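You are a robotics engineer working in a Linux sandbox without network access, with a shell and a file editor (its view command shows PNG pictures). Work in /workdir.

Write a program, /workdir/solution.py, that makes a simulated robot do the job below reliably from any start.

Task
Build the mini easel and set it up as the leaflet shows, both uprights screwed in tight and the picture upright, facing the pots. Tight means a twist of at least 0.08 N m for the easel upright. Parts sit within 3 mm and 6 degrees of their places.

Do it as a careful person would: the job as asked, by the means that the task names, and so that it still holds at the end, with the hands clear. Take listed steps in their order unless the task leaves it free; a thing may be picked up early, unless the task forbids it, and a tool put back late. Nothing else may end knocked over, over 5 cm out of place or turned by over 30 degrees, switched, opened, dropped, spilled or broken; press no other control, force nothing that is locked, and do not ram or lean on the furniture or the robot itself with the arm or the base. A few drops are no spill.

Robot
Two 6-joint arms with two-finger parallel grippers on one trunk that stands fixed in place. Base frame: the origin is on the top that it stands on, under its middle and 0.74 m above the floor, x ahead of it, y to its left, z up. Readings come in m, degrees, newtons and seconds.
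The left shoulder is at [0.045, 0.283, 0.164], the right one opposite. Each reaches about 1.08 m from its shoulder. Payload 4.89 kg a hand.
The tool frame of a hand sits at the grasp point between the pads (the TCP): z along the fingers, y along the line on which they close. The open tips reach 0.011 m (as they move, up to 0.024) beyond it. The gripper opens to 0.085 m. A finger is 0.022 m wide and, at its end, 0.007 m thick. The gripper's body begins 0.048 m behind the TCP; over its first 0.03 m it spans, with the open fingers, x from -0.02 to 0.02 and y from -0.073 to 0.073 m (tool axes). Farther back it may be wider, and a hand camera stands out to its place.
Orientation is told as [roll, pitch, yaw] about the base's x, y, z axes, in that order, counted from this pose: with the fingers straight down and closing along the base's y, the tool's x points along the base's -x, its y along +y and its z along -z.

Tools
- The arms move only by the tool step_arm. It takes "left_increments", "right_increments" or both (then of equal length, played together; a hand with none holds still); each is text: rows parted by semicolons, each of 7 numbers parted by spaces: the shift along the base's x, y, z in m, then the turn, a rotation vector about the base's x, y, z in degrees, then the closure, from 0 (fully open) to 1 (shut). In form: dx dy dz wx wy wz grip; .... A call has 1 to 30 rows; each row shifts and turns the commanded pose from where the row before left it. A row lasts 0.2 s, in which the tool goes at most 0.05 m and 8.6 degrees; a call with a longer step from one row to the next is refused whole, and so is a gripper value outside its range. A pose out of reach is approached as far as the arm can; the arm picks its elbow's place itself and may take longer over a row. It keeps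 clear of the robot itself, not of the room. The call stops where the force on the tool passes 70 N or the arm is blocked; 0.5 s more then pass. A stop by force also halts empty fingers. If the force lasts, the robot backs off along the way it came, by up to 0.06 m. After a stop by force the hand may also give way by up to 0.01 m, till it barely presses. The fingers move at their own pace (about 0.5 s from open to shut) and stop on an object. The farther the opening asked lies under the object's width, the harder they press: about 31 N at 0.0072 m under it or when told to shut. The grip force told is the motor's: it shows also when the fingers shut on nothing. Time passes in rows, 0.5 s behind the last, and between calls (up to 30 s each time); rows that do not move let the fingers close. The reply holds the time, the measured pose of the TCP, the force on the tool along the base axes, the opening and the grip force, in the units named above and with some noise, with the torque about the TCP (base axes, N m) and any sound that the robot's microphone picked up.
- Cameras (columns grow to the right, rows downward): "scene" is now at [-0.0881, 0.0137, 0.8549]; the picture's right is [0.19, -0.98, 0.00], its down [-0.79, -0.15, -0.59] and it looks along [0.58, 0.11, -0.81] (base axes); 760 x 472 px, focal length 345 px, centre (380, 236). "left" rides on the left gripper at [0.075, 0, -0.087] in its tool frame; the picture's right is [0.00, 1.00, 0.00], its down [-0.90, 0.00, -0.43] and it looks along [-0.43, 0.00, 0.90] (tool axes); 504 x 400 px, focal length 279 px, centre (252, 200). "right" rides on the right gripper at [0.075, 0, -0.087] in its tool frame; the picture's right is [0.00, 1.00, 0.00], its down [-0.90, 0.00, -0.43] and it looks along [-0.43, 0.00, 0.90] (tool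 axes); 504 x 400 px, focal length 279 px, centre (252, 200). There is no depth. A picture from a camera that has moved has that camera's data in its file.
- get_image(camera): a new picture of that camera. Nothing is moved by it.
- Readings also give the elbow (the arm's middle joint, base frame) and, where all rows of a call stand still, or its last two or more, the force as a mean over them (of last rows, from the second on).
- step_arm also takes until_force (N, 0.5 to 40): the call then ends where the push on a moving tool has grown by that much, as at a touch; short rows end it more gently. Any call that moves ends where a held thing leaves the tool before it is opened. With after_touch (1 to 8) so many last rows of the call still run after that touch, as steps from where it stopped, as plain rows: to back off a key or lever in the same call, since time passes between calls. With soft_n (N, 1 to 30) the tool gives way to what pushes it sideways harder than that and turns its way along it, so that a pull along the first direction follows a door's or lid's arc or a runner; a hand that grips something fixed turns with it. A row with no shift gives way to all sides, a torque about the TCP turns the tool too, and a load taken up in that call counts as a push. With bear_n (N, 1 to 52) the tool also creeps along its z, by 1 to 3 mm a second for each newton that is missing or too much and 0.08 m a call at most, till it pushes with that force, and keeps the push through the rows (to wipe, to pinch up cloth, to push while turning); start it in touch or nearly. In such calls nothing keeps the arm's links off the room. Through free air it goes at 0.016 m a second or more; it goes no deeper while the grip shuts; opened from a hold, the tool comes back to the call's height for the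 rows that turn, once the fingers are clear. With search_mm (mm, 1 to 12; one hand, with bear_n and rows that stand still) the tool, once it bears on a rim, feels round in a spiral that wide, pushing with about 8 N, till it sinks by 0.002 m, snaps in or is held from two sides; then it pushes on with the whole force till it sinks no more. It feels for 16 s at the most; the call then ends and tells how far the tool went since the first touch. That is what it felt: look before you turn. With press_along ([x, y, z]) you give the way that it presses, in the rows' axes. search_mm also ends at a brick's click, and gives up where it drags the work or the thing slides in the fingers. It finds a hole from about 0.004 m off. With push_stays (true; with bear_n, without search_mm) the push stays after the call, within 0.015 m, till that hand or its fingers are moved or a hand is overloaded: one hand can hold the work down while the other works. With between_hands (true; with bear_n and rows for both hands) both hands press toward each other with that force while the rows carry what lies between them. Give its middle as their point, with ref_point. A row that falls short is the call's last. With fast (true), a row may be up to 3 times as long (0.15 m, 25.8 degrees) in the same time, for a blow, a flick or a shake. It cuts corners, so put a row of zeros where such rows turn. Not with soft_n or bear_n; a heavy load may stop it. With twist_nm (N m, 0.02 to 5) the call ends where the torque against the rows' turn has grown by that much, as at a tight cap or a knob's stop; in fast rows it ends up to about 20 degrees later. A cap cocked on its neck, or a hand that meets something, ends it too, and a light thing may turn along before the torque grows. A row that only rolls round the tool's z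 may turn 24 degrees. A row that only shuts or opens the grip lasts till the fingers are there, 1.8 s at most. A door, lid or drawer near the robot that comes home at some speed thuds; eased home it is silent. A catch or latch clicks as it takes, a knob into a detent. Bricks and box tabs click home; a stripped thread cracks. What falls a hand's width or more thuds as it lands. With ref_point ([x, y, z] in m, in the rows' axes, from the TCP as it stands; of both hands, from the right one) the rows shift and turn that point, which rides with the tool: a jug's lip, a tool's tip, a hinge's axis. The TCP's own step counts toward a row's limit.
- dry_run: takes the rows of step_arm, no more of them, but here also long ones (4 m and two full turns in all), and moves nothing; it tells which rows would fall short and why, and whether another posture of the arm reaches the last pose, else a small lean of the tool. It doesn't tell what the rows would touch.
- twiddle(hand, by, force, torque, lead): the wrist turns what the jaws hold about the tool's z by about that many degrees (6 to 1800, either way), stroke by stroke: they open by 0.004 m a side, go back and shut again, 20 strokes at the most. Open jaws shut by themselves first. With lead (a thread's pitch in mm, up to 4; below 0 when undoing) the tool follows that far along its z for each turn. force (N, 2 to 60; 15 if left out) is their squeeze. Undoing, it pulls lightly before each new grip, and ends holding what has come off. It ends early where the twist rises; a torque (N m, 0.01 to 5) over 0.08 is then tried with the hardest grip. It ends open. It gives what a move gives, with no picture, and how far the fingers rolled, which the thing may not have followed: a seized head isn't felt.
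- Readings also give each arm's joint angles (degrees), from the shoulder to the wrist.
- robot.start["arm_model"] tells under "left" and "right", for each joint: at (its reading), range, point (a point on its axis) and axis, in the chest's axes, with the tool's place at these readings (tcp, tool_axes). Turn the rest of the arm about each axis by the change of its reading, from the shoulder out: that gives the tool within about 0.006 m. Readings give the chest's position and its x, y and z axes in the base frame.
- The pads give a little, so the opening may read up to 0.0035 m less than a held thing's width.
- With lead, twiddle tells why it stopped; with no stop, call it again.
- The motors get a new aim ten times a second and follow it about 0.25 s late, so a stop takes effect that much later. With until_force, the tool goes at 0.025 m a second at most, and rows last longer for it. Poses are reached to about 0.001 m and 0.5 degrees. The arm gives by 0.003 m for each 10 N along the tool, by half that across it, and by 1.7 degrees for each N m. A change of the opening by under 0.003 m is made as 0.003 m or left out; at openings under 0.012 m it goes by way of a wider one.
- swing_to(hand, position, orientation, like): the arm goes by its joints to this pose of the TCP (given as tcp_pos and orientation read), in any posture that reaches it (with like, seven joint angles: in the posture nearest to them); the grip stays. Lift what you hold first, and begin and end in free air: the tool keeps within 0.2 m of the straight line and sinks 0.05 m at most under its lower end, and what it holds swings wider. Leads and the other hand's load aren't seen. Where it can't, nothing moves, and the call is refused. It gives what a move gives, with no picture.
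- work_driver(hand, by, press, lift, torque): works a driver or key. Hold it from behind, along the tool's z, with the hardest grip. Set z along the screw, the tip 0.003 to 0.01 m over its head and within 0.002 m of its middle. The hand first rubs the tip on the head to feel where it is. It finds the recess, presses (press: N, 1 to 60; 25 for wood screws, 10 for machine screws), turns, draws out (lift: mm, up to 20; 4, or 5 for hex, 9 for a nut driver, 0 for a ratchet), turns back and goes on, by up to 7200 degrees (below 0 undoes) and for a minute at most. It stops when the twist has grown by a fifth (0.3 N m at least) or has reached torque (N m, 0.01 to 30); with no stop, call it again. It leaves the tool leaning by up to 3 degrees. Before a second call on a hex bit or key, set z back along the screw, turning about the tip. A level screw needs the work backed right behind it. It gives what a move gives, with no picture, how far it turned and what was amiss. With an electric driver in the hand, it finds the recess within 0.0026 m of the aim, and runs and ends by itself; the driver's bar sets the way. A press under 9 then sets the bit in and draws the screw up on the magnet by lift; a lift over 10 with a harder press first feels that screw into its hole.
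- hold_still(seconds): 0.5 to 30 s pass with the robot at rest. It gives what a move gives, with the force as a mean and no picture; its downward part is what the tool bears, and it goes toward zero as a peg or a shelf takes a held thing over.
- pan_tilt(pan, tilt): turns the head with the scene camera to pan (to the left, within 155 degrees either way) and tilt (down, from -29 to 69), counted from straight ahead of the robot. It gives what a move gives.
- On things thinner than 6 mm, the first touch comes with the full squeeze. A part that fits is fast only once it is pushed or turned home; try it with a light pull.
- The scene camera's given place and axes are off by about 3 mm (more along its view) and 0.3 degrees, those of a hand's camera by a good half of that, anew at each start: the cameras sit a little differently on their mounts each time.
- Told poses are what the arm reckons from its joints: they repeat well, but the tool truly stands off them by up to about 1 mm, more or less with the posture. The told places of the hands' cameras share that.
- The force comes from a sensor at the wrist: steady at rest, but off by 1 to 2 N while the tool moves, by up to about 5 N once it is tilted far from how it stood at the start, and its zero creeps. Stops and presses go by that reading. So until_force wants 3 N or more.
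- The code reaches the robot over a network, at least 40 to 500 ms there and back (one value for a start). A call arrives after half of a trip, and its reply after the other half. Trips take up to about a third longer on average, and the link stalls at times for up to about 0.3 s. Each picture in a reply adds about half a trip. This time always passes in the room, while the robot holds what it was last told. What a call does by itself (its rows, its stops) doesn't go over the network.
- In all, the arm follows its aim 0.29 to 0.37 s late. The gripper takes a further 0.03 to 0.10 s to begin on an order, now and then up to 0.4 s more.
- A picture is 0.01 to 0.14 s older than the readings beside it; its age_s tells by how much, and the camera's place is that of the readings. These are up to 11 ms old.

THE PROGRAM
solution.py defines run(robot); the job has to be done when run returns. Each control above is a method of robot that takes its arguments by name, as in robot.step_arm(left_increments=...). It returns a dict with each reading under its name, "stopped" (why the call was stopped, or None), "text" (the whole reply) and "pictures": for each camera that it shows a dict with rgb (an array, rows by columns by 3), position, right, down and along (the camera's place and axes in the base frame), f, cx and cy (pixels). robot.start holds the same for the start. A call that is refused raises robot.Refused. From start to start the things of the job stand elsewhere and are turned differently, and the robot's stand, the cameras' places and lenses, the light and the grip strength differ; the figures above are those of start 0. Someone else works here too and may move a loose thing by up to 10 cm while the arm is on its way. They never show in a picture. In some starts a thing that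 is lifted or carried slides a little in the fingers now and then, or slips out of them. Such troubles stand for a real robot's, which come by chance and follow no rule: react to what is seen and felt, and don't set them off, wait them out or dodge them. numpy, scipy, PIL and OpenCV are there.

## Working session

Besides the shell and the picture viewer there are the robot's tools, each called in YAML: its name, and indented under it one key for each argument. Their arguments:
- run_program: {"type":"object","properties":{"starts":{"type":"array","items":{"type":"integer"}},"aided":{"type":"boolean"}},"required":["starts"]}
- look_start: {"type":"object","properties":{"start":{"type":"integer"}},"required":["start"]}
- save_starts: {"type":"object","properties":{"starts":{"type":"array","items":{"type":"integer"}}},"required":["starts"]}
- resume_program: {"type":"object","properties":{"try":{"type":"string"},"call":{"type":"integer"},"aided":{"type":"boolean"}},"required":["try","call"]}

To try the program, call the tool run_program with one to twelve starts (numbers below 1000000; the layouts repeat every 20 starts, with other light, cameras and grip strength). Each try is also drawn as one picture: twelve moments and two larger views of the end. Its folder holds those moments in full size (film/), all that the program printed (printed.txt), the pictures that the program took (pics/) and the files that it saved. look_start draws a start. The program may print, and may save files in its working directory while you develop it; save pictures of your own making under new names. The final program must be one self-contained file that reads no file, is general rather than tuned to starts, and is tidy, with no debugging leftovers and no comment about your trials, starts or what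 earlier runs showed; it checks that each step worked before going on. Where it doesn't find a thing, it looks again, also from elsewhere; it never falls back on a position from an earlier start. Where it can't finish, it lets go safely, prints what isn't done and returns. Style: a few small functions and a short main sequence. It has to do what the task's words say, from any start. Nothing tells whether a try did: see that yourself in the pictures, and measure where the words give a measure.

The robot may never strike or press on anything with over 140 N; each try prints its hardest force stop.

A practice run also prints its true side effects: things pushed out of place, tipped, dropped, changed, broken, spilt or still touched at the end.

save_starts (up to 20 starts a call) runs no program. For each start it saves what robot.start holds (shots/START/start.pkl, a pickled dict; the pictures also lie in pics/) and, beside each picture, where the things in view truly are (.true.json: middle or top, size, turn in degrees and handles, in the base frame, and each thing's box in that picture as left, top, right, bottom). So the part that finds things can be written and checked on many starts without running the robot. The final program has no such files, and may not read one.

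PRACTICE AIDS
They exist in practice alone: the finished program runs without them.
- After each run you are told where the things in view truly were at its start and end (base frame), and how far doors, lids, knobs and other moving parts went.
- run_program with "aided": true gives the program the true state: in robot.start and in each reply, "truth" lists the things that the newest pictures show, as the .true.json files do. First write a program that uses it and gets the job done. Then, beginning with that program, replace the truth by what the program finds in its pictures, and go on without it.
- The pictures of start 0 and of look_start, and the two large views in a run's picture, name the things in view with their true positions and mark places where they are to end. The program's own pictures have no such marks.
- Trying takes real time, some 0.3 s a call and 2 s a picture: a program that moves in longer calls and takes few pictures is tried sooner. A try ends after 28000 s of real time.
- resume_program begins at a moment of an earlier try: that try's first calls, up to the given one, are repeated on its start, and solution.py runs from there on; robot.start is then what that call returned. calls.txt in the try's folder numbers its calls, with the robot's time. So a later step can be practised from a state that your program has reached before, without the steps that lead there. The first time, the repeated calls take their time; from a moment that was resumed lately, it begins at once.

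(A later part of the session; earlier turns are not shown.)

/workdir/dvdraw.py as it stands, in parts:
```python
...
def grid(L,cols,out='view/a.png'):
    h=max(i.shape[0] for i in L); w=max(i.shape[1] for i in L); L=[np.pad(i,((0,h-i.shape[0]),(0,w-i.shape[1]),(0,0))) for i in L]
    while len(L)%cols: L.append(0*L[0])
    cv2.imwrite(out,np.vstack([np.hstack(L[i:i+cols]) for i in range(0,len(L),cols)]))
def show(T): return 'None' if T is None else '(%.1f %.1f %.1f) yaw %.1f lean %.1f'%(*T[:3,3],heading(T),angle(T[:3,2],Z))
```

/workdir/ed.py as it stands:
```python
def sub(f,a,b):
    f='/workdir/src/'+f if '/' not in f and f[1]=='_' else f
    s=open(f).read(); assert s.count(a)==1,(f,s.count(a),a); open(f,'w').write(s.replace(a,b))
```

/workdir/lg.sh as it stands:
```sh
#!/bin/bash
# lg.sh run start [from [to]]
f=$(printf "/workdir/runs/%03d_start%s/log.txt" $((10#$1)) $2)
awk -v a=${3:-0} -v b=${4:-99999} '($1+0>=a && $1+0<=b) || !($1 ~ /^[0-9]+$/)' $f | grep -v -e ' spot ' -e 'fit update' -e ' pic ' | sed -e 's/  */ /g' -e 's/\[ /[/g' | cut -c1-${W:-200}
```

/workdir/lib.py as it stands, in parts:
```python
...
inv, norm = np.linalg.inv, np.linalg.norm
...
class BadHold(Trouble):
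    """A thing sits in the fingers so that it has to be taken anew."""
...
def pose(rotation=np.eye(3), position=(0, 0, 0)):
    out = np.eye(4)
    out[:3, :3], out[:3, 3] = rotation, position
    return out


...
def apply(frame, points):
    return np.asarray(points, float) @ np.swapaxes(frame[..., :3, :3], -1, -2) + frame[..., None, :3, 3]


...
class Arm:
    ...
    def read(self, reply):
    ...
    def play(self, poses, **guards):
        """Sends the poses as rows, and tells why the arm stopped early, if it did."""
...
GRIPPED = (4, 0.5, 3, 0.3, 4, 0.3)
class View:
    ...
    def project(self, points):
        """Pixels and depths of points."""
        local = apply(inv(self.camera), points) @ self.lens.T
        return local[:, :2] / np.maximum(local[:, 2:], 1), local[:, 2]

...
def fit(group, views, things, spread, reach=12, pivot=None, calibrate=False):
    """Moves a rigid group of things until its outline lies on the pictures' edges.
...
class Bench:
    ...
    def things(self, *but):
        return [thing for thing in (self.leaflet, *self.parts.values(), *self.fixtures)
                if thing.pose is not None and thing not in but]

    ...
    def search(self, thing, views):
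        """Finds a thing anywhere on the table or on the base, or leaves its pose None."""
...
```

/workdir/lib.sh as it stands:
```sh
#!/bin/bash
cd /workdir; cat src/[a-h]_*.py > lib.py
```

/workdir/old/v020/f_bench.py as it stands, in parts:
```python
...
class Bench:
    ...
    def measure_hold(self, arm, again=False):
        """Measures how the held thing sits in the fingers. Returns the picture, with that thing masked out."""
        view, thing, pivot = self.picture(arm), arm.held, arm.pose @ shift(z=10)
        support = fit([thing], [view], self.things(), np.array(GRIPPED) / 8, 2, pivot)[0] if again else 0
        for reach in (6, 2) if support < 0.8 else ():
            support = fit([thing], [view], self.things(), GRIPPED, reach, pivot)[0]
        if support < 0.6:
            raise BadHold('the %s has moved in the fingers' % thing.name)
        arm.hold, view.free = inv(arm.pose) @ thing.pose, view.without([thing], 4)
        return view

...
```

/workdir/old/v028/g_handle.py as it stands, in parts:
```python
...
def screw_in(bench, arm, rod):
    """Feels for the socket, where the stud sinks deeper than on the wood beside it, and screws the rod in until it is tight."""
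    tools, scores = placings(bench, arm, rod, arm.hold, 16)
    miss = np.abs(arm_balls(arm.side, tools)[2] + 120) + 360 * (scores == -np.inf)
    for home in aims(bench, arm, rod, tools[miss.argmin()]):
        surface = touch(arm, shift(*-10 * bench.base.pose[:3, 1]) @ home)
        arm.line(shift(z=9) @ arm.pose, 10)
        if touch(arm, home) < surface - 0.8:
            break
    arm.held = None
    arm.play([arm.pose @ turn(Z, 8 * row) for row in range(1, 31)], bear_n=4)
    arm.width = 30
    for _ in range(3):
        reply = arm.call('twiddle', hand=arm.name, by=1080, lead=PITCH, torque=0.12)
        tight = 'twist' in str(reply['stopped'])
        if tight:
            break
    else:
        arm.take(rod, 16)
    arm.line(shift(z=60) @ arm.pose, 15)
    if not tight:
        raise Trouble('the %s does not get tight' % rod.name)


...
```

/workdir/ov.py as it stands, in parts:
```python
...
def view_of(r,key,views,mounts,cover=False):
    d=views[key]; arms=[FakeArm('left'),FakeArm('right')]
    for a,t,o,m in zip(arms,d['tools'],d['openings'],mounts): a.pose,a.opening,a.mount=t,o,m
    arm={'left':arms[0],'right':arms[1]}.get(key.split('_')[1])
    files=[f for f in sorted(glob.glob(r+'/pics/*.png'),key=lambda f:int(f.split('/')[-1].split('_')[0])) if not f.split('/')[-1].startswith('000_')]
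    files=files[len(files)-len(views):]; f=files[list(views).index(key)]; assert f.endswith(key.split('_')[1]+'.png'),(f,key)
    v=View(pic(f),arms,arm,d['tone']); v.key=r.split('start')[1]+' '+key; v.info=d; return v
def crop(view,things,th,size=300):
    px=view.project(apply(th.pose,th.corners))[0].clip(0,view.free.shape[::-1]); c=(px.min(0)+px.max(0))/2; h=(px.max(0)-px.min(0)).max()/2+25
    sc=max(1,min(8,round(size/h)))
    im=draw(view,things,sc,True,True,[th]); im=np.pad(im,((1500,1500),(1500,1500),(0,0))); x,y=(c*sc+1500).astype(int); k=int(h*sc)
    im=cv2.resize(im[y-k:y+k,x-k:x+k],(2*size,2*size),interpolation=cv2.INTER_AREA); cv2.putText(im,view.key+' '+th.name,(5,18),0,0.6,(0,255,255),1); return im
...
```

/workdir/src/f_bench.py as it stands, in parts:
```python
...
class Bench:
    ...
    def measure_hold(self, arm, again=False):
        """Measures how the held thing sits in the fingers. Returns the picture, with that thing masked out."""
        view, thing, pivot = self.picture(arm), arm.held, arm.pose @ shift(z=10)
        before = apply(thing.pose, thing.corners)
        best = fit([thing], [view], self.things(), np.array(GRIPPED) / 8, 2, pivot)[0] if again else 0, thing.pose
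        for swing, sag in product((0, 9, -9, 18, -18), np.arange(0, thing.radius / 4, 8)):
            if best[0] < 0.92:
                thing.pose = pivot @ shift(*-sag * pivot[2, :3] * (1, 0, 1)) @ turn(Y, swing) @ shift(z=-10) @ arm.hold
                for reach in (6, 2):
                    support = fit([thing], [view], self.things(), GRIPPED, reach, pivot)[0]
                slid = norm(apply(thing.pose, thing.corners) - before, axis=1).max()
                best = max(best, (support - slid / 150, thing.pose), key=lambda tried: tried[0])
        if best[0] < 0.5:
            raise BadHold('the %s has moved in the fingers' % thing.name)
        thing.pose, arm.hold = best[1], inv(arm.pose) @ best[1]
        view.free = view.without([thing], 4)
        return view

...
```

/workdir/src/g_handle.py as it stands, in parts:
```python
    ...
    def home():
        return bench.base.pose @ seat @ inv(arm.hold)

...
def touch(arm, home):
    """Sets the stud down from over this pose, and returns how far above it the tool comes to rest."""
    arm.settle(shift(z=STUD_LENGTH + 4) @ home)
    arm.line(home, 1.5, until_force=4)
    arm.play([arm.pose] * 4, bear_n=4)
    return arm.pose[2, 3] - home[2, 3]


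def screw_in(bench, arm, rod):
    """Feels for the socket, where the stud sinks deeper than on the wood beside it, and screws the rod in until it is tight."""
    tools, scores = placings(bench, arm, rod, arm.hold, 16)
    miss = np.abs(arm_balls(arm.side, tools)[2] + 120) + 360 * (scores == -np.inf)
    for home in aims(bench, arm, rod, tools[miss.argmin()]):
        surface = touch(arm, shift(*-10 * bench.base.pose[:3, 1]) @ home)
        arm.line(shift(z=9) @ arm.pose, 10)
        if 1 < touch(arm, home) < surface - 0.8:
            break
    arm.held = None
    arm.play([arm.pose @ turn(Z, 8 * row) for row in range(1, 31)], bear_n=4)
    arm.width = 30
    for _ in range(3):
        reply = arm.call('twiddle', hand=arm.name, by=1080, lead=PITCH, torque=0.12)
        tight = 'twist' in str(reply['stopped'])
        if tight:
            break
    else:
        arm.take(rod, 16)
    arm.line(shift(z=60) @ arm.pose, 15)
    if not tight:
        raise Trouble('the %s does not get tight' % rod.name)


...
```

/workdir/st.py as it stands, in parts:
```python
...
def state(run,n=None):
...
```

```bash
cd /workdir && W=190 ./lg.sh 29 221 42 66 | grep -v refine | awk '!/measure_hold/ || c++<14' 
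```

```text
 42 125.3 step r <genexpr><fetch 9 [487.2 -447.3 113.9] [-0.4 0. 3.5] F [-0.1 -0.1 -0.1] op 34.4 
 43 125.3 fit find_again upright 1 ['043_right'] 0.98 1.31 (597.1 -440.2 24.8) y-177.5 l90.0 moved [-0.8 -0.1 -0. -0. 0. 0. ] err 
 43 125.3 fit find_again upright 1 ['043_right'] 0.98 1.31 (597.0 -440.2 24.8) y-177.3 l90.0 moved [-0.1 -0. -0. -0. -0. 0. ] err 
 44 126.8 step r line<close_in<fetch 3 [487.6 -447.3 92. ] [0.1 0.2 3.6] F [-0.5 -0.1 0.1] op 34.4 
 45 130.1 step r close_in<fetch<build 9 {'until_force': 7} [487.1 -447.3 42.9] [0.1 0.2 3.6] F [-0.7 -0.1 -0.3] op 34.4 
 46 131.2 step r fingers<take<close_in<fetch 1 [487.1 -447.3 42.7] [0.1 0.2 3.6] F [-0.6 -0.3 0. ] op 15.6 
 47 133.2 step r line<fetch<build 7 [486.8 -447.3 113. ] [0.1 0.2 3.6] F [-0.4 -0.1 -0.7] op 15.6 
 48 137.2 step r <genexpr><hand_over 16 [580.3 -80.3 370.5] [-0.1 42.7 -89.9] F [0.7 0.9 -0.9] op 15.6 
 49 137.2 fit measure_hold upright 1 ['049_right'] 0.99 1.31 (580.1 -149.7 283.1) y90.5 l47.7 moved [-0.5 -0.3 0.1 -0.2 -0. 0.1] err 
 49 137.2 fit measure_hold upright 1 ['049_right'] 0.98 1.31 (580.0 -149.9 283.2) y90.5 l47.8 moved [-0.1 -0.1 0.1 -0.1 0. -0. ] err 
 50 140.1 step l <genexpr><hand_over 10 [578.1 52.4 466.7] [-46.3 -10.7 -9.7] F [0.6 -1.1 1.2] op 36.0 
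 51 140.1 fit find_again upright 1 ['051_left'] 0.96 1.29 (580.7 -150.3 284.6) y90.5 l47.7 moved [0.8 -0.4 1.4 0. 0. -0. ] err 
 51 140.1 fit find_again upright 1 ['051_left'] 0.96 1.29 (580.8 -150.2 284.6) y90.5 l47.7 moved [0.1 0.1 -0. 0. 0. -0. ] err 
 52 141.5 step l line<close_in<hand_over 3 [580.9 39.3 456.4] [-47.1 -10.9 -10.1] F [1.1 -0.9 1.1] op 36.0 
 53 144.8 step l close_in<hand_over<build 10 {'until_force': 7} [580.4 7.8 428.5] [-46.4 -11.1 -9.7] F [0.7 -0.5 1.1] op 36.0 
 54 145.8 step l fingers<take<close_in<hand_over 1 [580.5 7. 428.3] [-46.3 -11.1 -9.7] F [0.8 -0.2 1.2] op 15.9 
 55 146.9 step r fingers<release<hand_over 1 [580.5 -80.8 370.3] [0. 42.7 -89.8] F [0.9 0.7 -0.4] op 39.6 
 56 148.8 step r line<hand_over<build 6 [581.3 -128. 421.8] [0. 42.7 -89.9] F [0.6 1.1 -0.8] op 39.6 
 57 152.5 step r <genexpr><park 15 [540.6 -330. 379.5] [0.1 12. -0.2] F [-0.7 0.1 -0.1] op 39.6 
 58 156.8 step l <genexpr><aims 18 [628. -74.7 294.7] [0. -0.3 87.9] F [0. -0.2 0.5] op 15.9 
 59 156.8 fit measure_hold upright 1 ['059_left'] 0.71 1.04 (628.9 -75.8 80.9) y-167.1 l0.4 moved [-0.4 -0.8 -0.9 0.2 0.1 0. ] err 
 59 156.8 fit measure_hold upright 1 ['059_left'] 0.81 1.14 (628.6 -75.8 80.8) y-167.1 l0.4 moved [-0.3 0. -0.1 0.1 0.1 0. ] err 
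 59 156.8 fit measure_hold upright 1 ['059_left'] 0.71 1.04 (629.1 -74.3 73.7) y-167.1 l0.4 moved [-0.3 0.8 -0. 0.2 0.1 0. ] err 
 59 156.8 fit measure_hold upright 1 ['059_left'] 0.79 1.12 (628.8 -74.3 73.8) y-167.1 l0.3 moved [-0.3 -0. 0.1 -0.1 0.1 0. ] err 
 59 156.8 fit measure_hold upright 1 ['059_left'] 0.74 1.07 (629.2 -72.7 66.2) y-167.1 l0.6 moved [-0.1 2.4 0.4 0.4 0. 0. ] err 
 59 156.8 fit measure_hold upright 1 ['059_left'] 0.82 1.15 (629.0 -72.6 66.2) y-167.1 l0.5 moved [-0.2 0. 0. -0. 0.1 0. ] err 
 59 156.8 fit measure_hold upright 1 ['059_left'] 0.76 1.10 (629.3 -70.8 57.5) y-167.1 l1.3 moved [-0. 4.3 -0.2 1.1 0. 0. ] err 
 59 156.8 fit measure_hold upright 1 ['059_left'] 0.80 1.14 (629.1 -70.8 57.5) y-167.1 l1.2 moved [-0.2 -0.1 -0.1 0. 0.1 0. ] err 
 59 156.8 fit measure_hold upright 1 ['059_left'] 0.42 0.75 (628.9 -97.1 83.3) y-167.1 l6.8 moved [0.7 9.7 -1. 2.2 -0.2 0. ] err 
 59 156.8 fit measure_hold upright 1 ['059_left'] 0.51 0.83 (629.1 -92.5 82.6) y-167.1 l5.7 moved [0.1 4.6 -0.7 1.1 -0. -0. ] err 
 59 156.8 fit measure_hold upright 1 ['059_left'] 0.57 0.90 (628.9 -96.6 75.7) y-167.1 l6.9 moved [0.8 10.2 -0.6 2.1 -0.1 0. ] err 
 59 156.8 fit measure_hold upright 1 ['059_left'] 0.57 0.91 (629.0 -93.8 75.2) y-167.1 l6.2 moved [0.1 2.8 -0.4 0.6 -0. -0. ] err 
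 59 156.8 fit measure_easel base ['059_left'] 0.92 1.37 (506.3 -21.5 -0.2) y87.6 l0.0 moved [0.3 0.6 0. 0. 0. -0.2] err 
 59 156.8 fit measure_easel base ['059_left'] 0.91 1.36 (506.4 -21.5 -0.2) y87.6 l0.0 moved [0. 0. 0. 0. 0. -0.] err 
 60 160.0 step l <genexpr><aims 7 [459.2 -71.6 275.4] [0.4 -0.2 87.9] F [0.1 0. 0.6] op 15.9 
 61 160.0 fit measure_easel base ['059_left', '061_left'] 0.93 1.40 (506.5 -21.6 -0.2) y87.5 l0.0 moved [0.1 -0.1 -0. -0. 0. -0.1] err 
 61 160.0 fit measure_easel base ['059_left', '061_left'] 0.93 1.41 (506.5 -21.6 -0.2) y87.5 l0.0 moved [-0. -0. -0. -0. 0. 0.] err 
 62 163.6 step l line<settle<touch<screw_in 8 {'until_force': 8} [470.4 -71.9 263.1] [0.3 1.2 87.3] F [-0.5 -0.1 0.4] op 15.9 
 63 165.0 step l line<settle<touch<screw_in 4 [470.2 -70.9 259.3] [0.4 0.8 87.3] F [-0.4 -0.2 0.5] op 15.9 
 64 167.8 step l line<touch<screw_in 10 {'until_force': 4} [469.2 -70.4 249.2] [0.4 0.8 87.7] F [-0.6 -0.5 0.7] op 15.9 
 65 169.3 step l touch<screw_in<build 4 {'bear_n': 4} [469.3 -70.4 249.1] [0.4 0.8 87.8] F [-0.6 -0.1 4.9] op 15.9 
 66 170.6 step l line<screw_in<build 3 [469.3 -70.6 256. ] [0.4 0.8 87.8] F [0. 0. 0.4] op 15.9 
```

```bash
cd /workdir && W=190 ./lg.sh 29 221 59 61 | grep measure_hold | awk 'NR%2==1' | awk '$7+0>0.78 || $8+0>0.78' | head -20; python3 - <<'E'
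from st import *
L=[]
for n,k in ((59,'059_left'),(61,'061_left')):
    b,r,views,e=state('29.221',n); p=b.parts['upright 1']; v=view_of(r,k,views,e['mounts']); print(show(p.pose))
    a=crop(v,b.things(),p,330); q=v.rgb[:,:,::-1].astype(np.uint8); px=v.project(apply(p.pose,[(0,0,0)]))[0][0].astype(int)
    L+=[a,cv2.resize(q[px[1]-30:px[1]+50,px[0]-40:px[0]+40],(660,660),interpolation=cv2.INTER_CUBIC)]
grid(L,2)
E
```

```text
 61 160.0 fit measure_hold upright 1 ['061_left'] 0.80 0.93 (458.3 -73.1 61.5) y-167.1 l0.2 moved [-0. -0.1 -0. -0. 0. 0. ] err 
 61 160.0 fit measure_hold upright 1 ['061_left'] 0.80 0.93 (458.3 -73.5 61.5) y-167.1 l0.2 moved [0. -0. 0. -0. -0. 0.] err 
 61 160.0 fit measure_hold upright 1 ['061_left'] 0.88 0.99 (458.3 -71.4 52.6) y-167.1 l1.1 moved [0. 0. -0. 0. -0. -0.] err 
 61 160.0 fit measure_hold upright 1 ['061_left'] 0.80 0.93 (458.3 -69.9 45.6) y-167.1 l0.9 moved [0. 0.1 -0. 0. -0. -0. ] err 
(628.6 -75.8 80.8) yaw -167.1 lean 0.4
(458.3 -71.4 52.6) yaw -167.1 lean 1.1
```

View /workdir/view/a.png

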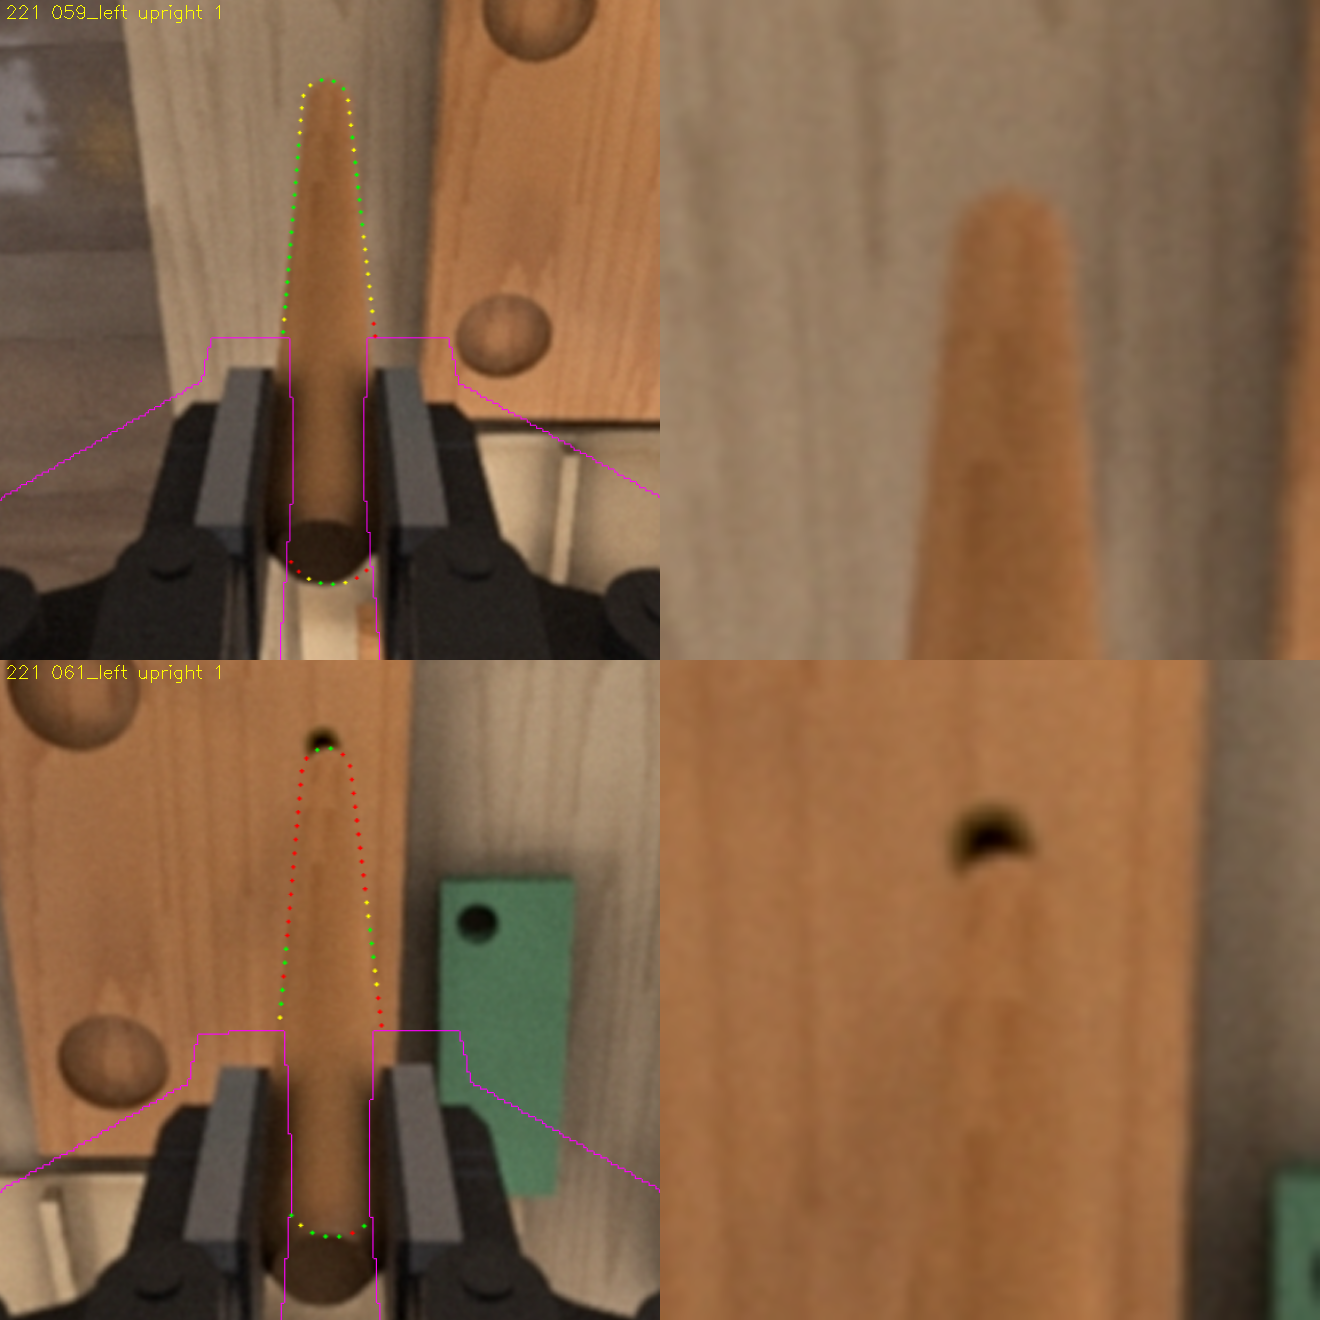

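```bash
cd /workdir && python3 - <<'E'
from ed import sub
sub('f_bench.py','''        best = fit([thing], [view], self.things(), np.array(GRIPPED) / 8, 2, pivot)[0] if again else 0, thing.pose
        for swing, sag in product((0, 9, -9, 18, -18), np.arange(0, thing.radius / 4, 8)):
            if best[0] < 0.92:
''','''        support = fit([thing], [view], self.things(), np.array(GRIPPED) / 8, 2, pivot)[0] if again else 0
        best = support, support, thing.pose
        for swing, sag in product((0, 9, -9, 18, -18), np.arange(0, thing.radius / 4, 8)):
            if best[1] < 0.92:
''')
sub('f_bench.py','''                best = max(best, (support - slid / 150, thing.pose), key=lambda tried: tried[0])
        if best[0] < 0.5:
            raise BadHold('the %s has moved in the fingers' % thing.name)
        thing.pose, arm.hold = best[1], inv(arm.pose) @ best[1]
''','''                best = max(best, (support - np.sqrt(slid) / 20, support, thing.pose), key=lambda tried: tried[0])
        if best[1] < 0.55:
            raise BadHold('the %s has moved in the fingers' % thing.name)
        thing.pose, arm.hold = best[2], inv(arm.pose) @ best[2]
''')
sub('g_handle.py','''    """Sets the stud down from over this pose, and returns how far above it the tool comes to rest."""''','''    """Sets the stud down from over this pose, and returns the height at which the tool comes to rest (nan if it does not)."""''')
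sub('g_handle.py','''    arm.play([arm.pose] * 4, bear_n=4)
    return arm.pose[2, 3] - home[2, 3]
''','''    for _ in range(3):
        arm.play([arm.pose] * 4, bear_n=4)
        if arm.force[2] > 2.2:
            return arm.pose[2, 3]
    return np.nan
''')
sub('g_handle.py','''        if 1 < touch(arm, home) < surface - 0.8:''','''        if touch(arm, home) < surface - 0.8:''')
E
./lib.sh; W=180 ./lg.sh 29 217 296 335 | grep -v refine | awk '!/fit measure/ || (c++%2==1)' | head -70
```

```text
296 1045.2 fit find_again crest ['296_left'] 0.94 1.27 (532.3 276.9 20.7) y174.6 l0.0 moved [0.3 0.2 -0. -0. -0. -0. ] err 
296 1045.2 fit find_again crest ['296_left'] 0.94 1.27 (532.3 276.9 20.7) y174.6 l0.0 moved [0. 0. -0. -0. -0. 0.] err 
297 1047.1 step l line<close_in<fetch 3 [557.3 275.1 99.5] [0.2 0.1 -5.4] F [-1. -0.6 0.4] op 46.0 
298 1050.6 step l close_in<fetch<build 9 {'until_force': 7} [557.7 274.3 51. ] [0.2 0.1 -5.4] F [-0.4 0.1 0.5] op 46.0 
299 1052.6 step l fingers<take<close_in<fetch 1 [557.6 274.3 51. ] [-0.1 0.1 -5.4] F [-0.6 -0.4 0.7] op 28.1 
300 1054.9 step l line<fetch<build 7 [557.3 274.4 120.9] [-0.1 0.1 -5.4] F [-0.5 0. -1.1] op 28.1 
301 1058.7 step l <genexpr><aims 14 [610.2 -13.3 328.9] [0. -0.1 -90.3] F [-0.5 -0.4 -1.5] op 28.1 
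302 1058.7 fit measure_hold crest ['302_left'] 0.98 1.26 (610.8 10.8 298.1) y89.6 l0.2 moved [0. -0.5 -0.2 0.1 -0. -0. ] err 
302 1058.7 fit measure_easel base ['302_left'] 0.97 1.46 (485.5 12.5 -0.1) y89.7 l0.0 moved [-0. 0. -0. 0. 0. -0.] err 
303 1061.7 step l <genexpr><aims 7 [440.2 -10.5 305.7] [0. -0.1 -90.3] F [-0.5 -0.4 0. ] op 28.1 
304 1061.7 fit measure_hold crest ['304_left'] 0.93 1.26 (440.8 12.9 275.8) y89.6 l0.2 moved [-0. -0.7 0.8 0.4 0. 0. ] err 
304 1061.7 fit measure_hold crest ['304_left'] 0.84 1.18 (440.7 15.2 272.6) y89.6 l4.1 moved [-0.1 1.6 5.6 4.3 -0. -0. ] err 
304 1061.7 fit measure_hold crest ['304_left'] 0.47 0.72 (440.1 17.4 265.3) y89.8 l6.1 moved [-0.7 3.8 6.4 6.3 -0. 0.2] err 
304 1061.7 fit measure_hold crest ['304_left'] 0.83 1.16 (440.8 13.9 274.2) y89.6 l3.3 moved [0. -2.6 -4.8 -5.5 0. -0. ] err 
304 1061.7 fit measure_hold crest ['304_left'] 0.85 1.18 (440.8 14.6 271.2) y89.5 l7.3 moved [-0. -2. 0.2 -1.6 0. -0. ] err 
304 1061.7 fit measure_hold crest ['304_left'] 0.60 0.89 (440.8 17.5 266.1) y89.6 l11.6 moved [-0.1 1. 3.2 2.8 -0. 0. ] err 
304 1061.7 fit measure_hold crest ['304_left'] 0.93 1.26 (440.8 15.1 276.0) y89.6 l1.7 moved [-0. 5.1 4.6 7.5 -0. 0.1] err 
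304 1061.7 fit measure_hold crest ['304_left'] 0.19 0.48 (440.8 8.7 263.9) y89.6 l10.2 moved [0. -1.4 0.4 -1. 0. 0. ] err 
304 1061.7 fit measure_hold crest ['304_left'] 0.00 0.33 (440.8 10.1 255.4) y89.6 l9.2 moved [0. 0. -0. 0. -0. 0.] err 
304 1061.7 fit measure_hold crest ['304_left'] 0.69 0.89 (441.3 15.4 275.2) y89.3 l8.7 moved [0.5 -3.5 -8.3 -9.1 0.1 -0.3] err 
304 1061.7 fit measure_hold crest ['304_left'] 0.73 0.97 (441.1 15.9 270.7) y89.5 l12.1 moved [0.2 -2.9 -4.7 -5.7 0. -0.1] err 
304 1061.7 fit measure_hold crest ['304_left'] 0.65 0.95 (440.9 16.7 265.4) y89.5 l15.2 moved [0. -2.1 -2.1 -2.7 0. -0. ] err 
304 1061.7 fit measure_hold crest ['304_left'] 0.02 0.35 (440.8 6.0 268.5) y89.6 l18.2 moved [-0. 0. 0. 0. -0. 0.] err 
304 1061.7 fit measure_hold crest ['304_left'] 0.18 0.47 (440.8 8.7 259.8) y89.6 l16.6 moved [0. 2.7 -0.7 1.6 -0. 0. ] err 
304 1061.7 fit measure_hold crest ['304_left'] 0.17 0.47 (440.8 3.0 253.3) y89.6 l20.0 moved [-0. -3. 0.8 -1.9 0. 0. ] err 
304 1061.7 fit measure_easel base ['302_left', '304_left'] 0.97 1.45 (485.5 12.6 -0.1) y89.6 l0.0 moved [-0. 0.1 -0. 0. 0. -0.1] err 
305 1065.8 step l line<settle<build_in 9 {'until_force': 8} [440.5 -10. 287.5] [0. -0.2 -90.3] F [-0.4 -0.4 -0.1] op 28.1 
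306 1067.5 step l line<settle<build_in 4 [439.7 -9.6 283.7] [0. -0.7 -90.3] F [-0.1 -0.5 -0.5] op 28.1 
307 1069.8 step l line<lower<build_in 8 {'until_force': 8} [440.3 -11.6 273.3] [-0.4 -0.8 -90.4] F [-0.3 -3.5 -2.2] op 28.1 STOP stopped in row 8 (left hand): the force on the tool
308 1071.7 step l line<aims<build_in 5 [439.7 -9.8 307.1] [-0.5 -0.5 -90.3] F [-0.9 0. -0.8] op 28.1 
309 1074.1 step l <genexpr><aims 7 [610.5 -9.8 327.8] [-0.1 -0.6 -90.4] F [-1. -0.1 -0.7] op 28.1 
310 1074.1 fit measure_hold crest ['310_left'] 0.99 1.24 (611.0 13.0 297.4) y89.5 l0.0 moved [-0.1 0. -0.2 0.1 -0. 0. ] err 
310 1074.1 fit measure_easel base ['310_left'] 0.97 1.46 (485.8 12.4 -0.1) y89.7 l0.0 moved [0.3 -0.2 -0. 0. 0. 0.1] err 
311 1077.1 step l <genexpr><aims 7 [440.5 -9.8 306.5] [0.1 -0.6 -89.9] F [0.2 0.1 -1. ] op 28.1 
312 1077.1 fit measure_hold crest ['312_left'] 0.94 1.27 (440.9 13.0 276.3) y90.0 l0.3 moved [0. 0. 0.1 0.1 0. 0. ] err 
312 1077.1 fit measure_easel base ['310_left', '312_left'] 0.96 1.45 (485.7 12.5 -0.2) y89.6 l0.0 moved [-0. 0. -0. 0. 0. -0.] err 
313 1080.5 step l line<settle<build_in 9 {'until_force': 8} [440.5 -10. 287.3] [0.1 -0.6 -90.4] F [-0.3 -0.1 -0.5] op 28.1 
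314 1082.2 step l line<settle<build_in 4 [440.2 -9.9 284.3] [-0.4 -1.1 -90.3] F [-0.2 -0.3 -0.2] op 28.1 
315 1084.5 step l line<lower<build_in 8 {'until_force': 8} [440.6 -10.9 275.4] [-0.2 -0.9 -90.3] F [-0.8 -2.2 0.4] op 28.1 STOP stopped in row 8 (left hand): the force on the tool 
316 1086.4 step l line<aims<build_in 5 [439.9 -9.3 306.5] [-0.2 -0.8 -90.3] F [-0.4 0. -0.8] op 28.1 
317 1088.8 step l <genexpr><aims 7 [610.9 -9.8 327.5] [0.1 -0.8 -90.4] F [-0.7 0.5 -0.2] op 28.1 
318 1088.8 fit measure_hold crest ['318_left'] 0.99 1.24 (611.4 13.0 297.1) y89.6 l0.4 moved [-0. -0.1 0. 0.1 -0. 0. ] err 
318 1088.8 fit measure_easel base ['318_left'] 0.98 1.47 (485.6 12.5 -0.2) y89.7 l0.0 moved [-0. 0. -0. 0. 0. -0.] err 
319 1091.7 step l <genexpr><aims 7 [439.8 -10.1 306.7] [-0.1 -0.9 -90.4] F [0. -0.1 -0.4] op 28.1 
320 1091.7 fit measure_hold crest ['320_left'] 0.92 1.26 (440.2 12.3 276.7) y89.6 l0.5 moved [-0.1 -0.3 0.4 0.3 0. 0.1] err 
320 1091.7 fit measure_hold crest ['320_left'] 0.84 1.18 (440.1 14.3 273.5) y89.6 l4.4 moved [-0.1 1.7 5.3 4.2 -0. 0. ] err 
320 1091.7 fit measure_hold crest ['320_left'] 0.50 0.74 (439.6 16.7 266.7) y89.8 l6.9 moved [-0.6 4. 6.4 6.6 -0. 0.2] err 
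320 1091.7 fit measure_hold crest ['320_left'] 0.83 1.16 (440.2 12.9 275.2) y89.6 l3.5 moved [-0.1 -2.6 -4.9 -5.7 0. 0. ] err 
320 1091.7 fit measure_hold crest ['320_left'] 0.83 1.16 (440.2 13.3 272.1) y89.5 l7.4 moved [-0.1 -2.2 0. -1.8 0. -0. ] err 
320 1091.7 fit measure_hold crest ['320_left'] 0.63 0.93 (440.1 16.2 267.1) y89.6 l11.7 moved [-0.1 0.6 3. 2.5 -0. 0. ] err 
320 1091.7 fit measure_hold crest ['320_left'] 0.92 1.26 (440.2 14.4 276.9) y89.6 l1.2 moved [-0.1 5.3 4. 7.5 -0. 0.1] err 
320 1091.7 fit measure_hold crest ['320_left'] 0.16 0.46 (440.2 8.2 265.2) y89.6 l9.5 moved [0. -0.9 0.3 -0.8 0. 0. ] err 
320 1091.7 fit measure_hold crest ['320_left'] 0.00 0.33 (440.2 9.1 256.9) y89.6 l8.8 moved [0. 0. -0. 0. -0. 0.] err 
320 1091.7 fit measure_hold crest ['320_left'] 0.68 0.88 (440.8 14.0 276.3) y89.3 l8.9 moved [0.5 -3.8 -8.1 -9.3 0.1 -0.2] err 
320 1091.7 fit measure_hold crest ['320_left'] 0.75 0.98 (440.5 14.2 271.6) y89.4 l12.3 moved [0.2 -3.6 -4.7 -5.9 0.1 -0.1] err 
320 1091.7 fit measure_hold crest ['320_left'] 0.62 0.92 (440.3 15.2 266.3) y89.5 l15.4 moved [0. -2.6 -2.1 -2.8 0. -0. ] err 
320 1091.7 fit measure_hold crest ['320_left'] 0.00 0.33 (440.2 5.2 270.2) y89.6 l17.8 moved [-0. -0. 0. -0. -0. -0.] err 
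320 1091.7 fit measure_hold crest ['320_left'] 0.15 0.45 (440.2 8.5 261.3) y89.6 l15.8 moved [0. 3.3 -0.9 2. -0. 0. ] err 
320 1091.7 fit measure_hold crest ['320_left'] 0.14 0.45 (440.1 2.9 254.8) y89.6 l19.2 moved [-0. -2.2 0.6 -1.4 0. 0. ] err 
320 1091.7 fit measure_easel base ['318_left', '320_left'] 0.97 1.45 (485.5 12.5 -0.2) y89.6 l0.0 moved [-0.1 0. -0. 0. 0. -0.1] err 
321 1096.0 step l line<settle<build_in 9 {'until_force': 8} [441.8 -8.7 286.7] [-0.3 -1.7 -90.4] F [0.3 0.1 0.1] op 28.1 
322 1097.7 step l line<settle<build_in 4 [442.1 -8.9 284.5] [-0.2 -1.5 -90.4] F [-0.2 -0.3 -0.8] op 28.1 
323 1099.8 step l line<lower<build_in 8 {'until_force': 8} [441.9 -9.1 278. ] [0.3 -1.5 -90.5] F [0. -0.3 1. ] op 28.1 STOP stopped in row 7 (left hand): the force on the tool chan
324 1101.5 step l line<aims<build_in 4 [441.9 -9. 305.9] [0.3 -1.6 -90.4] F [-0.9 0.1 -1.6] op 28.1 
325 1103.9 step l <genexpr><aims 7 [609.8 -9.2 328.3] [-0.1 -1.5 -90.4] F [-1.5 0.3 -1.1] op 28.1 
326 1103.9 fit measure_hold crest ['326_left'] 0.99 1.23 (610.5 13.0 298.1) y89.6 l0.7 moved [0.3 0.3 0. 0.6 0. -0.1] err 
326 1103.9 fit measure_easel base ['326_left'] 0.97 1.46 (485.5 12.3 -0.2) y89.7 l0.0 moved [0.1 -0.3 -0. -0. -0. 0.1] err 
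327 1106.8 step l <genexpr><aims 7 [440. -9.1 306.7] [-0.1 -2.1 -90.4] F [0.2 0.1 -0.4] op 28.1 
328 1106.8 fit measure_hold crest ['328_left'] 0.83 1.15 (440.7 12.5 276.0) y89.6 l0.0 moved [-0. -0. 0. -0. -0. 0.] err 
328 1106.8 fit measure_hold crest ['328_left'] 0.95 1.29 (440.4 12.0 276.3) y89.7 l0.4 moved [-0. -0.3 -0.1 0.1 0. 0. ] err 
```

```bash
cd /workdir && W=150 ./lg.sh 29 217 329 440 | grep -v refine | grep -e lower -e TROUBLE -e find_again -e "take<" -e "fit confirm" -e "settle<build_in 4" | head -70
```

```text
330 1112.1 step l line<settle<build_in 4 [441.3 -6.6 284.6] [-0.2 -2.6 -90.4] F [-0.5 -0.2 -0.2] op 28.1 
331 1114.1 step l line<lower<build_in 8 {'until_force': 8} [441.1 -6.3 277.8] [-0.1 -2.4 -90.6] F [-0.2 0.5 0.8] op 28.1 STOP stopped in row 7 (left h
338 1127.1 step l line<settle<build_in 4 [439.7 -5.6 285.1] [0.1 -3.9 -90.5] F [-0.2 0.1 -0.3] op 28.1 
339 1129.2 step l line<lower<build_in 8 {'until_force': 8} [440. -6.1 277.8] [0.1 -3.8 -90.9] F [-0.4 0.1 0.9] op 28.1 STOP stopped in row 7 (left han
346 1142.4 step l line<settle<build_in 4 [438.4 -6.6 283.5] [-0.2 -5.3 -90.7] F [-0.3 0.1 -0.1] op 28.1 
347 1144.5 step l line<lower<build_in 8 {'until_force': 8} [438.3 -7.8 277.7] [-0.1 -5. -90.7] F [-0.5 0.2 1.1] op 28.1 STOP stopped in row 7 (left ha
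354 1157.7 step l line<settle<build_in 4 [439.1 -8.7 283.8] [-0.1 -6.2 -90.2] F [-0.1 0. -0.5] op 28.1 
355 1160.1 step l line<lower<build_in 8 {'until_force': 8} [439. -10. 272.9] [0. -6.2 -90.6] F [-0.3 -3.7 -2. ] op 28.1 STOP stopped in row 8 (left ha
362 1172.6 step l line<settle<build_in 4 [440.7 -8.7 284. ] [-0.3 -6.1 -90.5] F [-0.2 0. -0.5] op 28.1 
363 1175.0 step l line<lower<build_in 8 {'until_force': 8} [441. -8.8 274.8] [0.2 -6.8 -90.2] F [-0.6 -2.8 0. ] op 28.1 STOP stopped in row 8 (left ha
364 1176.8 TROUBLE the crest does not go home
370 1193.4 step l line<lower<set_down<empty_hands 24 {'until_force': 8} [650.4 99.4 33.7] [-0.3 -6.4 60. ] F [-0.4 -0.4 0.4] op 28.1 
371 1195.5 step l line<lower<set_down<empty_hands 6 {'until_force': 8} [649.5 99.3 29.3] [-0.1 -6.4 60. ] F [-2.1 1.3 7.8] op 28.1 
381 1222.8 fit find_again crest ['381_left'] 1.00 1.33 (638.2 78.9 0.7) y-119.9 l0.0 moved [0.2 -0. 0. 0. -0. -0. ] err 
381 1222.8 fit find_again crest ['381_left'] 1.00 1.33 (638.2 78.9 0.8) y-119.9 l0.0 moved [-0. 0. 0. 0. -0. 0.] err 
384 1229.5 step l fingers<take<close_in<fetch 1 [638.4 78.7 30.5] [0.2 -0.1 60.5] F [-0.2 -0.2 0.2] op 28.1 
391 1243.2 step l line<settle<build_in 4 [439.3 12.3 284. ] [0.1 0.3 89.4] F [-0.2 -0.3 0.3] op 28.1 
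392 1245.7 step l line<lower<build_in 8 {'until_force': 8} [439.6 12.8 268.5] [0.2 0.5 89.8] F [0. 3.1 1.3] op 28.1 
393 1247.6 step l line<lower<build_in 5 {'until_force': 8} [439.7 12.6 266.4] [0.1 0.2 89.8] F [-1.1 3.8 6.6] op 28.1 
399 1257.1 fit confirm crest ['397_left', '399_left'] 0.96 1.30 (440.0 12.7 236.2) y89.9 l0.3 moved [-0.5 0.5 -0.7 0.1 0.3 0.3] err 
399 1257.1 fit confirm crest ['397_left', '399_left'] 0.96 1.30 (439.9 12.7 236.2) y89.9 l0.5 moved [-0.1 0. -0. 0.1 0.2 0. ] err 
407 1275.0 fit find_again beaker ['407_left'] 1.00 1.33 (511.4 359.3 65.4) y-0.3 l180.0 moved [0.8 0.6 -0. -0. 0. -0.4] err 
407 1275.0 fit find_again beaker ['407_left'] 1.00 1.33 (511.4 359.4 65.4) y-0.6 l180.0 moved [0. 0. -0. -0. 0. -0.3] err 
410 1282.7 step l fingers<take<close_in<fetch 1 [507.5 353.4 57.1] [0.1 -50. 59.3] F [-2.6 -0.2 1.6] op 43.7 
415 1293.9 fit find_again beaker ['415_right'] 0.52 0.66 (576.5 84.7 362.4) y6.5 l78.2 moved [-0.4 -0.4 -0.1 -0. -0. -0. ] err 
415 1293.9 fit find_again beaker ['415_right'] 0.54 0.68 (576.5 84.6 362.5) y6.5 l78.2 moved [-0.1 -0.1 0.1 -0. -0. -0. ] err 
415 1293.9 TROUBLE the beaker has moved
424 1312.8 fit find_again beaker ['424_right'] 0.51 0.65 (576.2 85.2 363.2) y6.8 l78.8 moved [-0.6 -0.4 0. -0. -0. -0. ] err 
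424 1312.8 fit find_again beaker ['424_right'] 0.53 0.68 (576.1 85.0 363.3) y6.8 l78.8 moved [-0.1 -0.2 0.2 -0. -0. -0. ] err 
424 1312.8 TROUBLE the beaker has moved
433 1331.6 fit find_again beaker ['433_right'] 0.48 0.58 (576.2 84.9 362.9) y6.2 l78.3 moved [-0.3 -0.5 0.1 -0. -0. -0. ] err 
433 1331.6 fit find_again beaker ['433_right'] 0.49 0.60 (576.1 84.8 363.1) y6.2 l78.3 moved [-0.1 -0.2 0.2 -0. -0. -0. ] err 
433 1331.6 TROUBLE the beaker has moved
440 1355.2 step l line<lower<set_down<empty_hands 24 {'until_force': 8} [638.9 30.5 31.6] [-0.2 40.3 89.9] F [0.4 0. -0.8] op 43.7 
```

```bash
cd /workdir && cat > t46.py <<'E'
"""lowerings that stopped early, and lateral shifts while lowering"""
import glob,re,sys,collections
S=collections.defaultdict(list)
for f in sorted(sum([glob.glob('runs/%s*/log.txt'%a) for a in sys.argv[1:]],[])):
    L=open(f).read().split('\n'); name=None; i=0
    for i,l in enumerate(L):
        m=re.search(r'fit measure_hold (\w+)',l)
        if m: name=m.group(1)
        if 'settle<build_in' in l and 'until' not in l and 'lower' in L[i+1]:
            vec=lambda l:[[float(x) for x in g.split()] for g in re.findall(r'\[([-\d. ]+)\]',l)]
            j=i+1
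            while 'lower' in L[j+1]: j+=1
            a,b=vec(l),vec(L[j]); ok='aims' not in L[j+1]
            S[name].append((f[5:-8],ok,((a[0][0]-b[0][0])**2+(a[0][1]-b[0][1])**2)**.5))
for k,v in S.items(): print(k,len(v),'failed',[x[0][1:3]+'.'+x[0][9:] for x in v if not x[1]],'shift',' '.join('%.1f'%x for x in sorted(x[2] for x in v)[len(v)//2::max(1,len(v)//8)]))
E
python3 t46.py 020 023 027 028 029
```

```text
collar 121 failed ['23.41', '23.41', '23.41', '28.203', '28.203', '28.203'] shift 0.6 0.6 0.8 1.0 1.7
ledge 55 failed [] shift 0.6 0.8 0.9 1.0 1.2
canvas 61 failed ['23.41', '27.53', '27.54'] shift 0.7 0.8 0.9 1.2 1.5
clamp 51 failed [] shift 0.5 0.7 0.8 0.9 1.1
crest 57 failed ['29.217', '29.217', '29.217', '29.217', '29.217', '29.217', '29.217', '29.217'] shift 0.6 0.8 1.0 1.2 2.6
beaker 51 failed ['29.214'] shift 0.6 0.9 0.9 1.2 1.6
tub 44 failed [] shift 0.6 0.8 0.9 1.0 1.3
```

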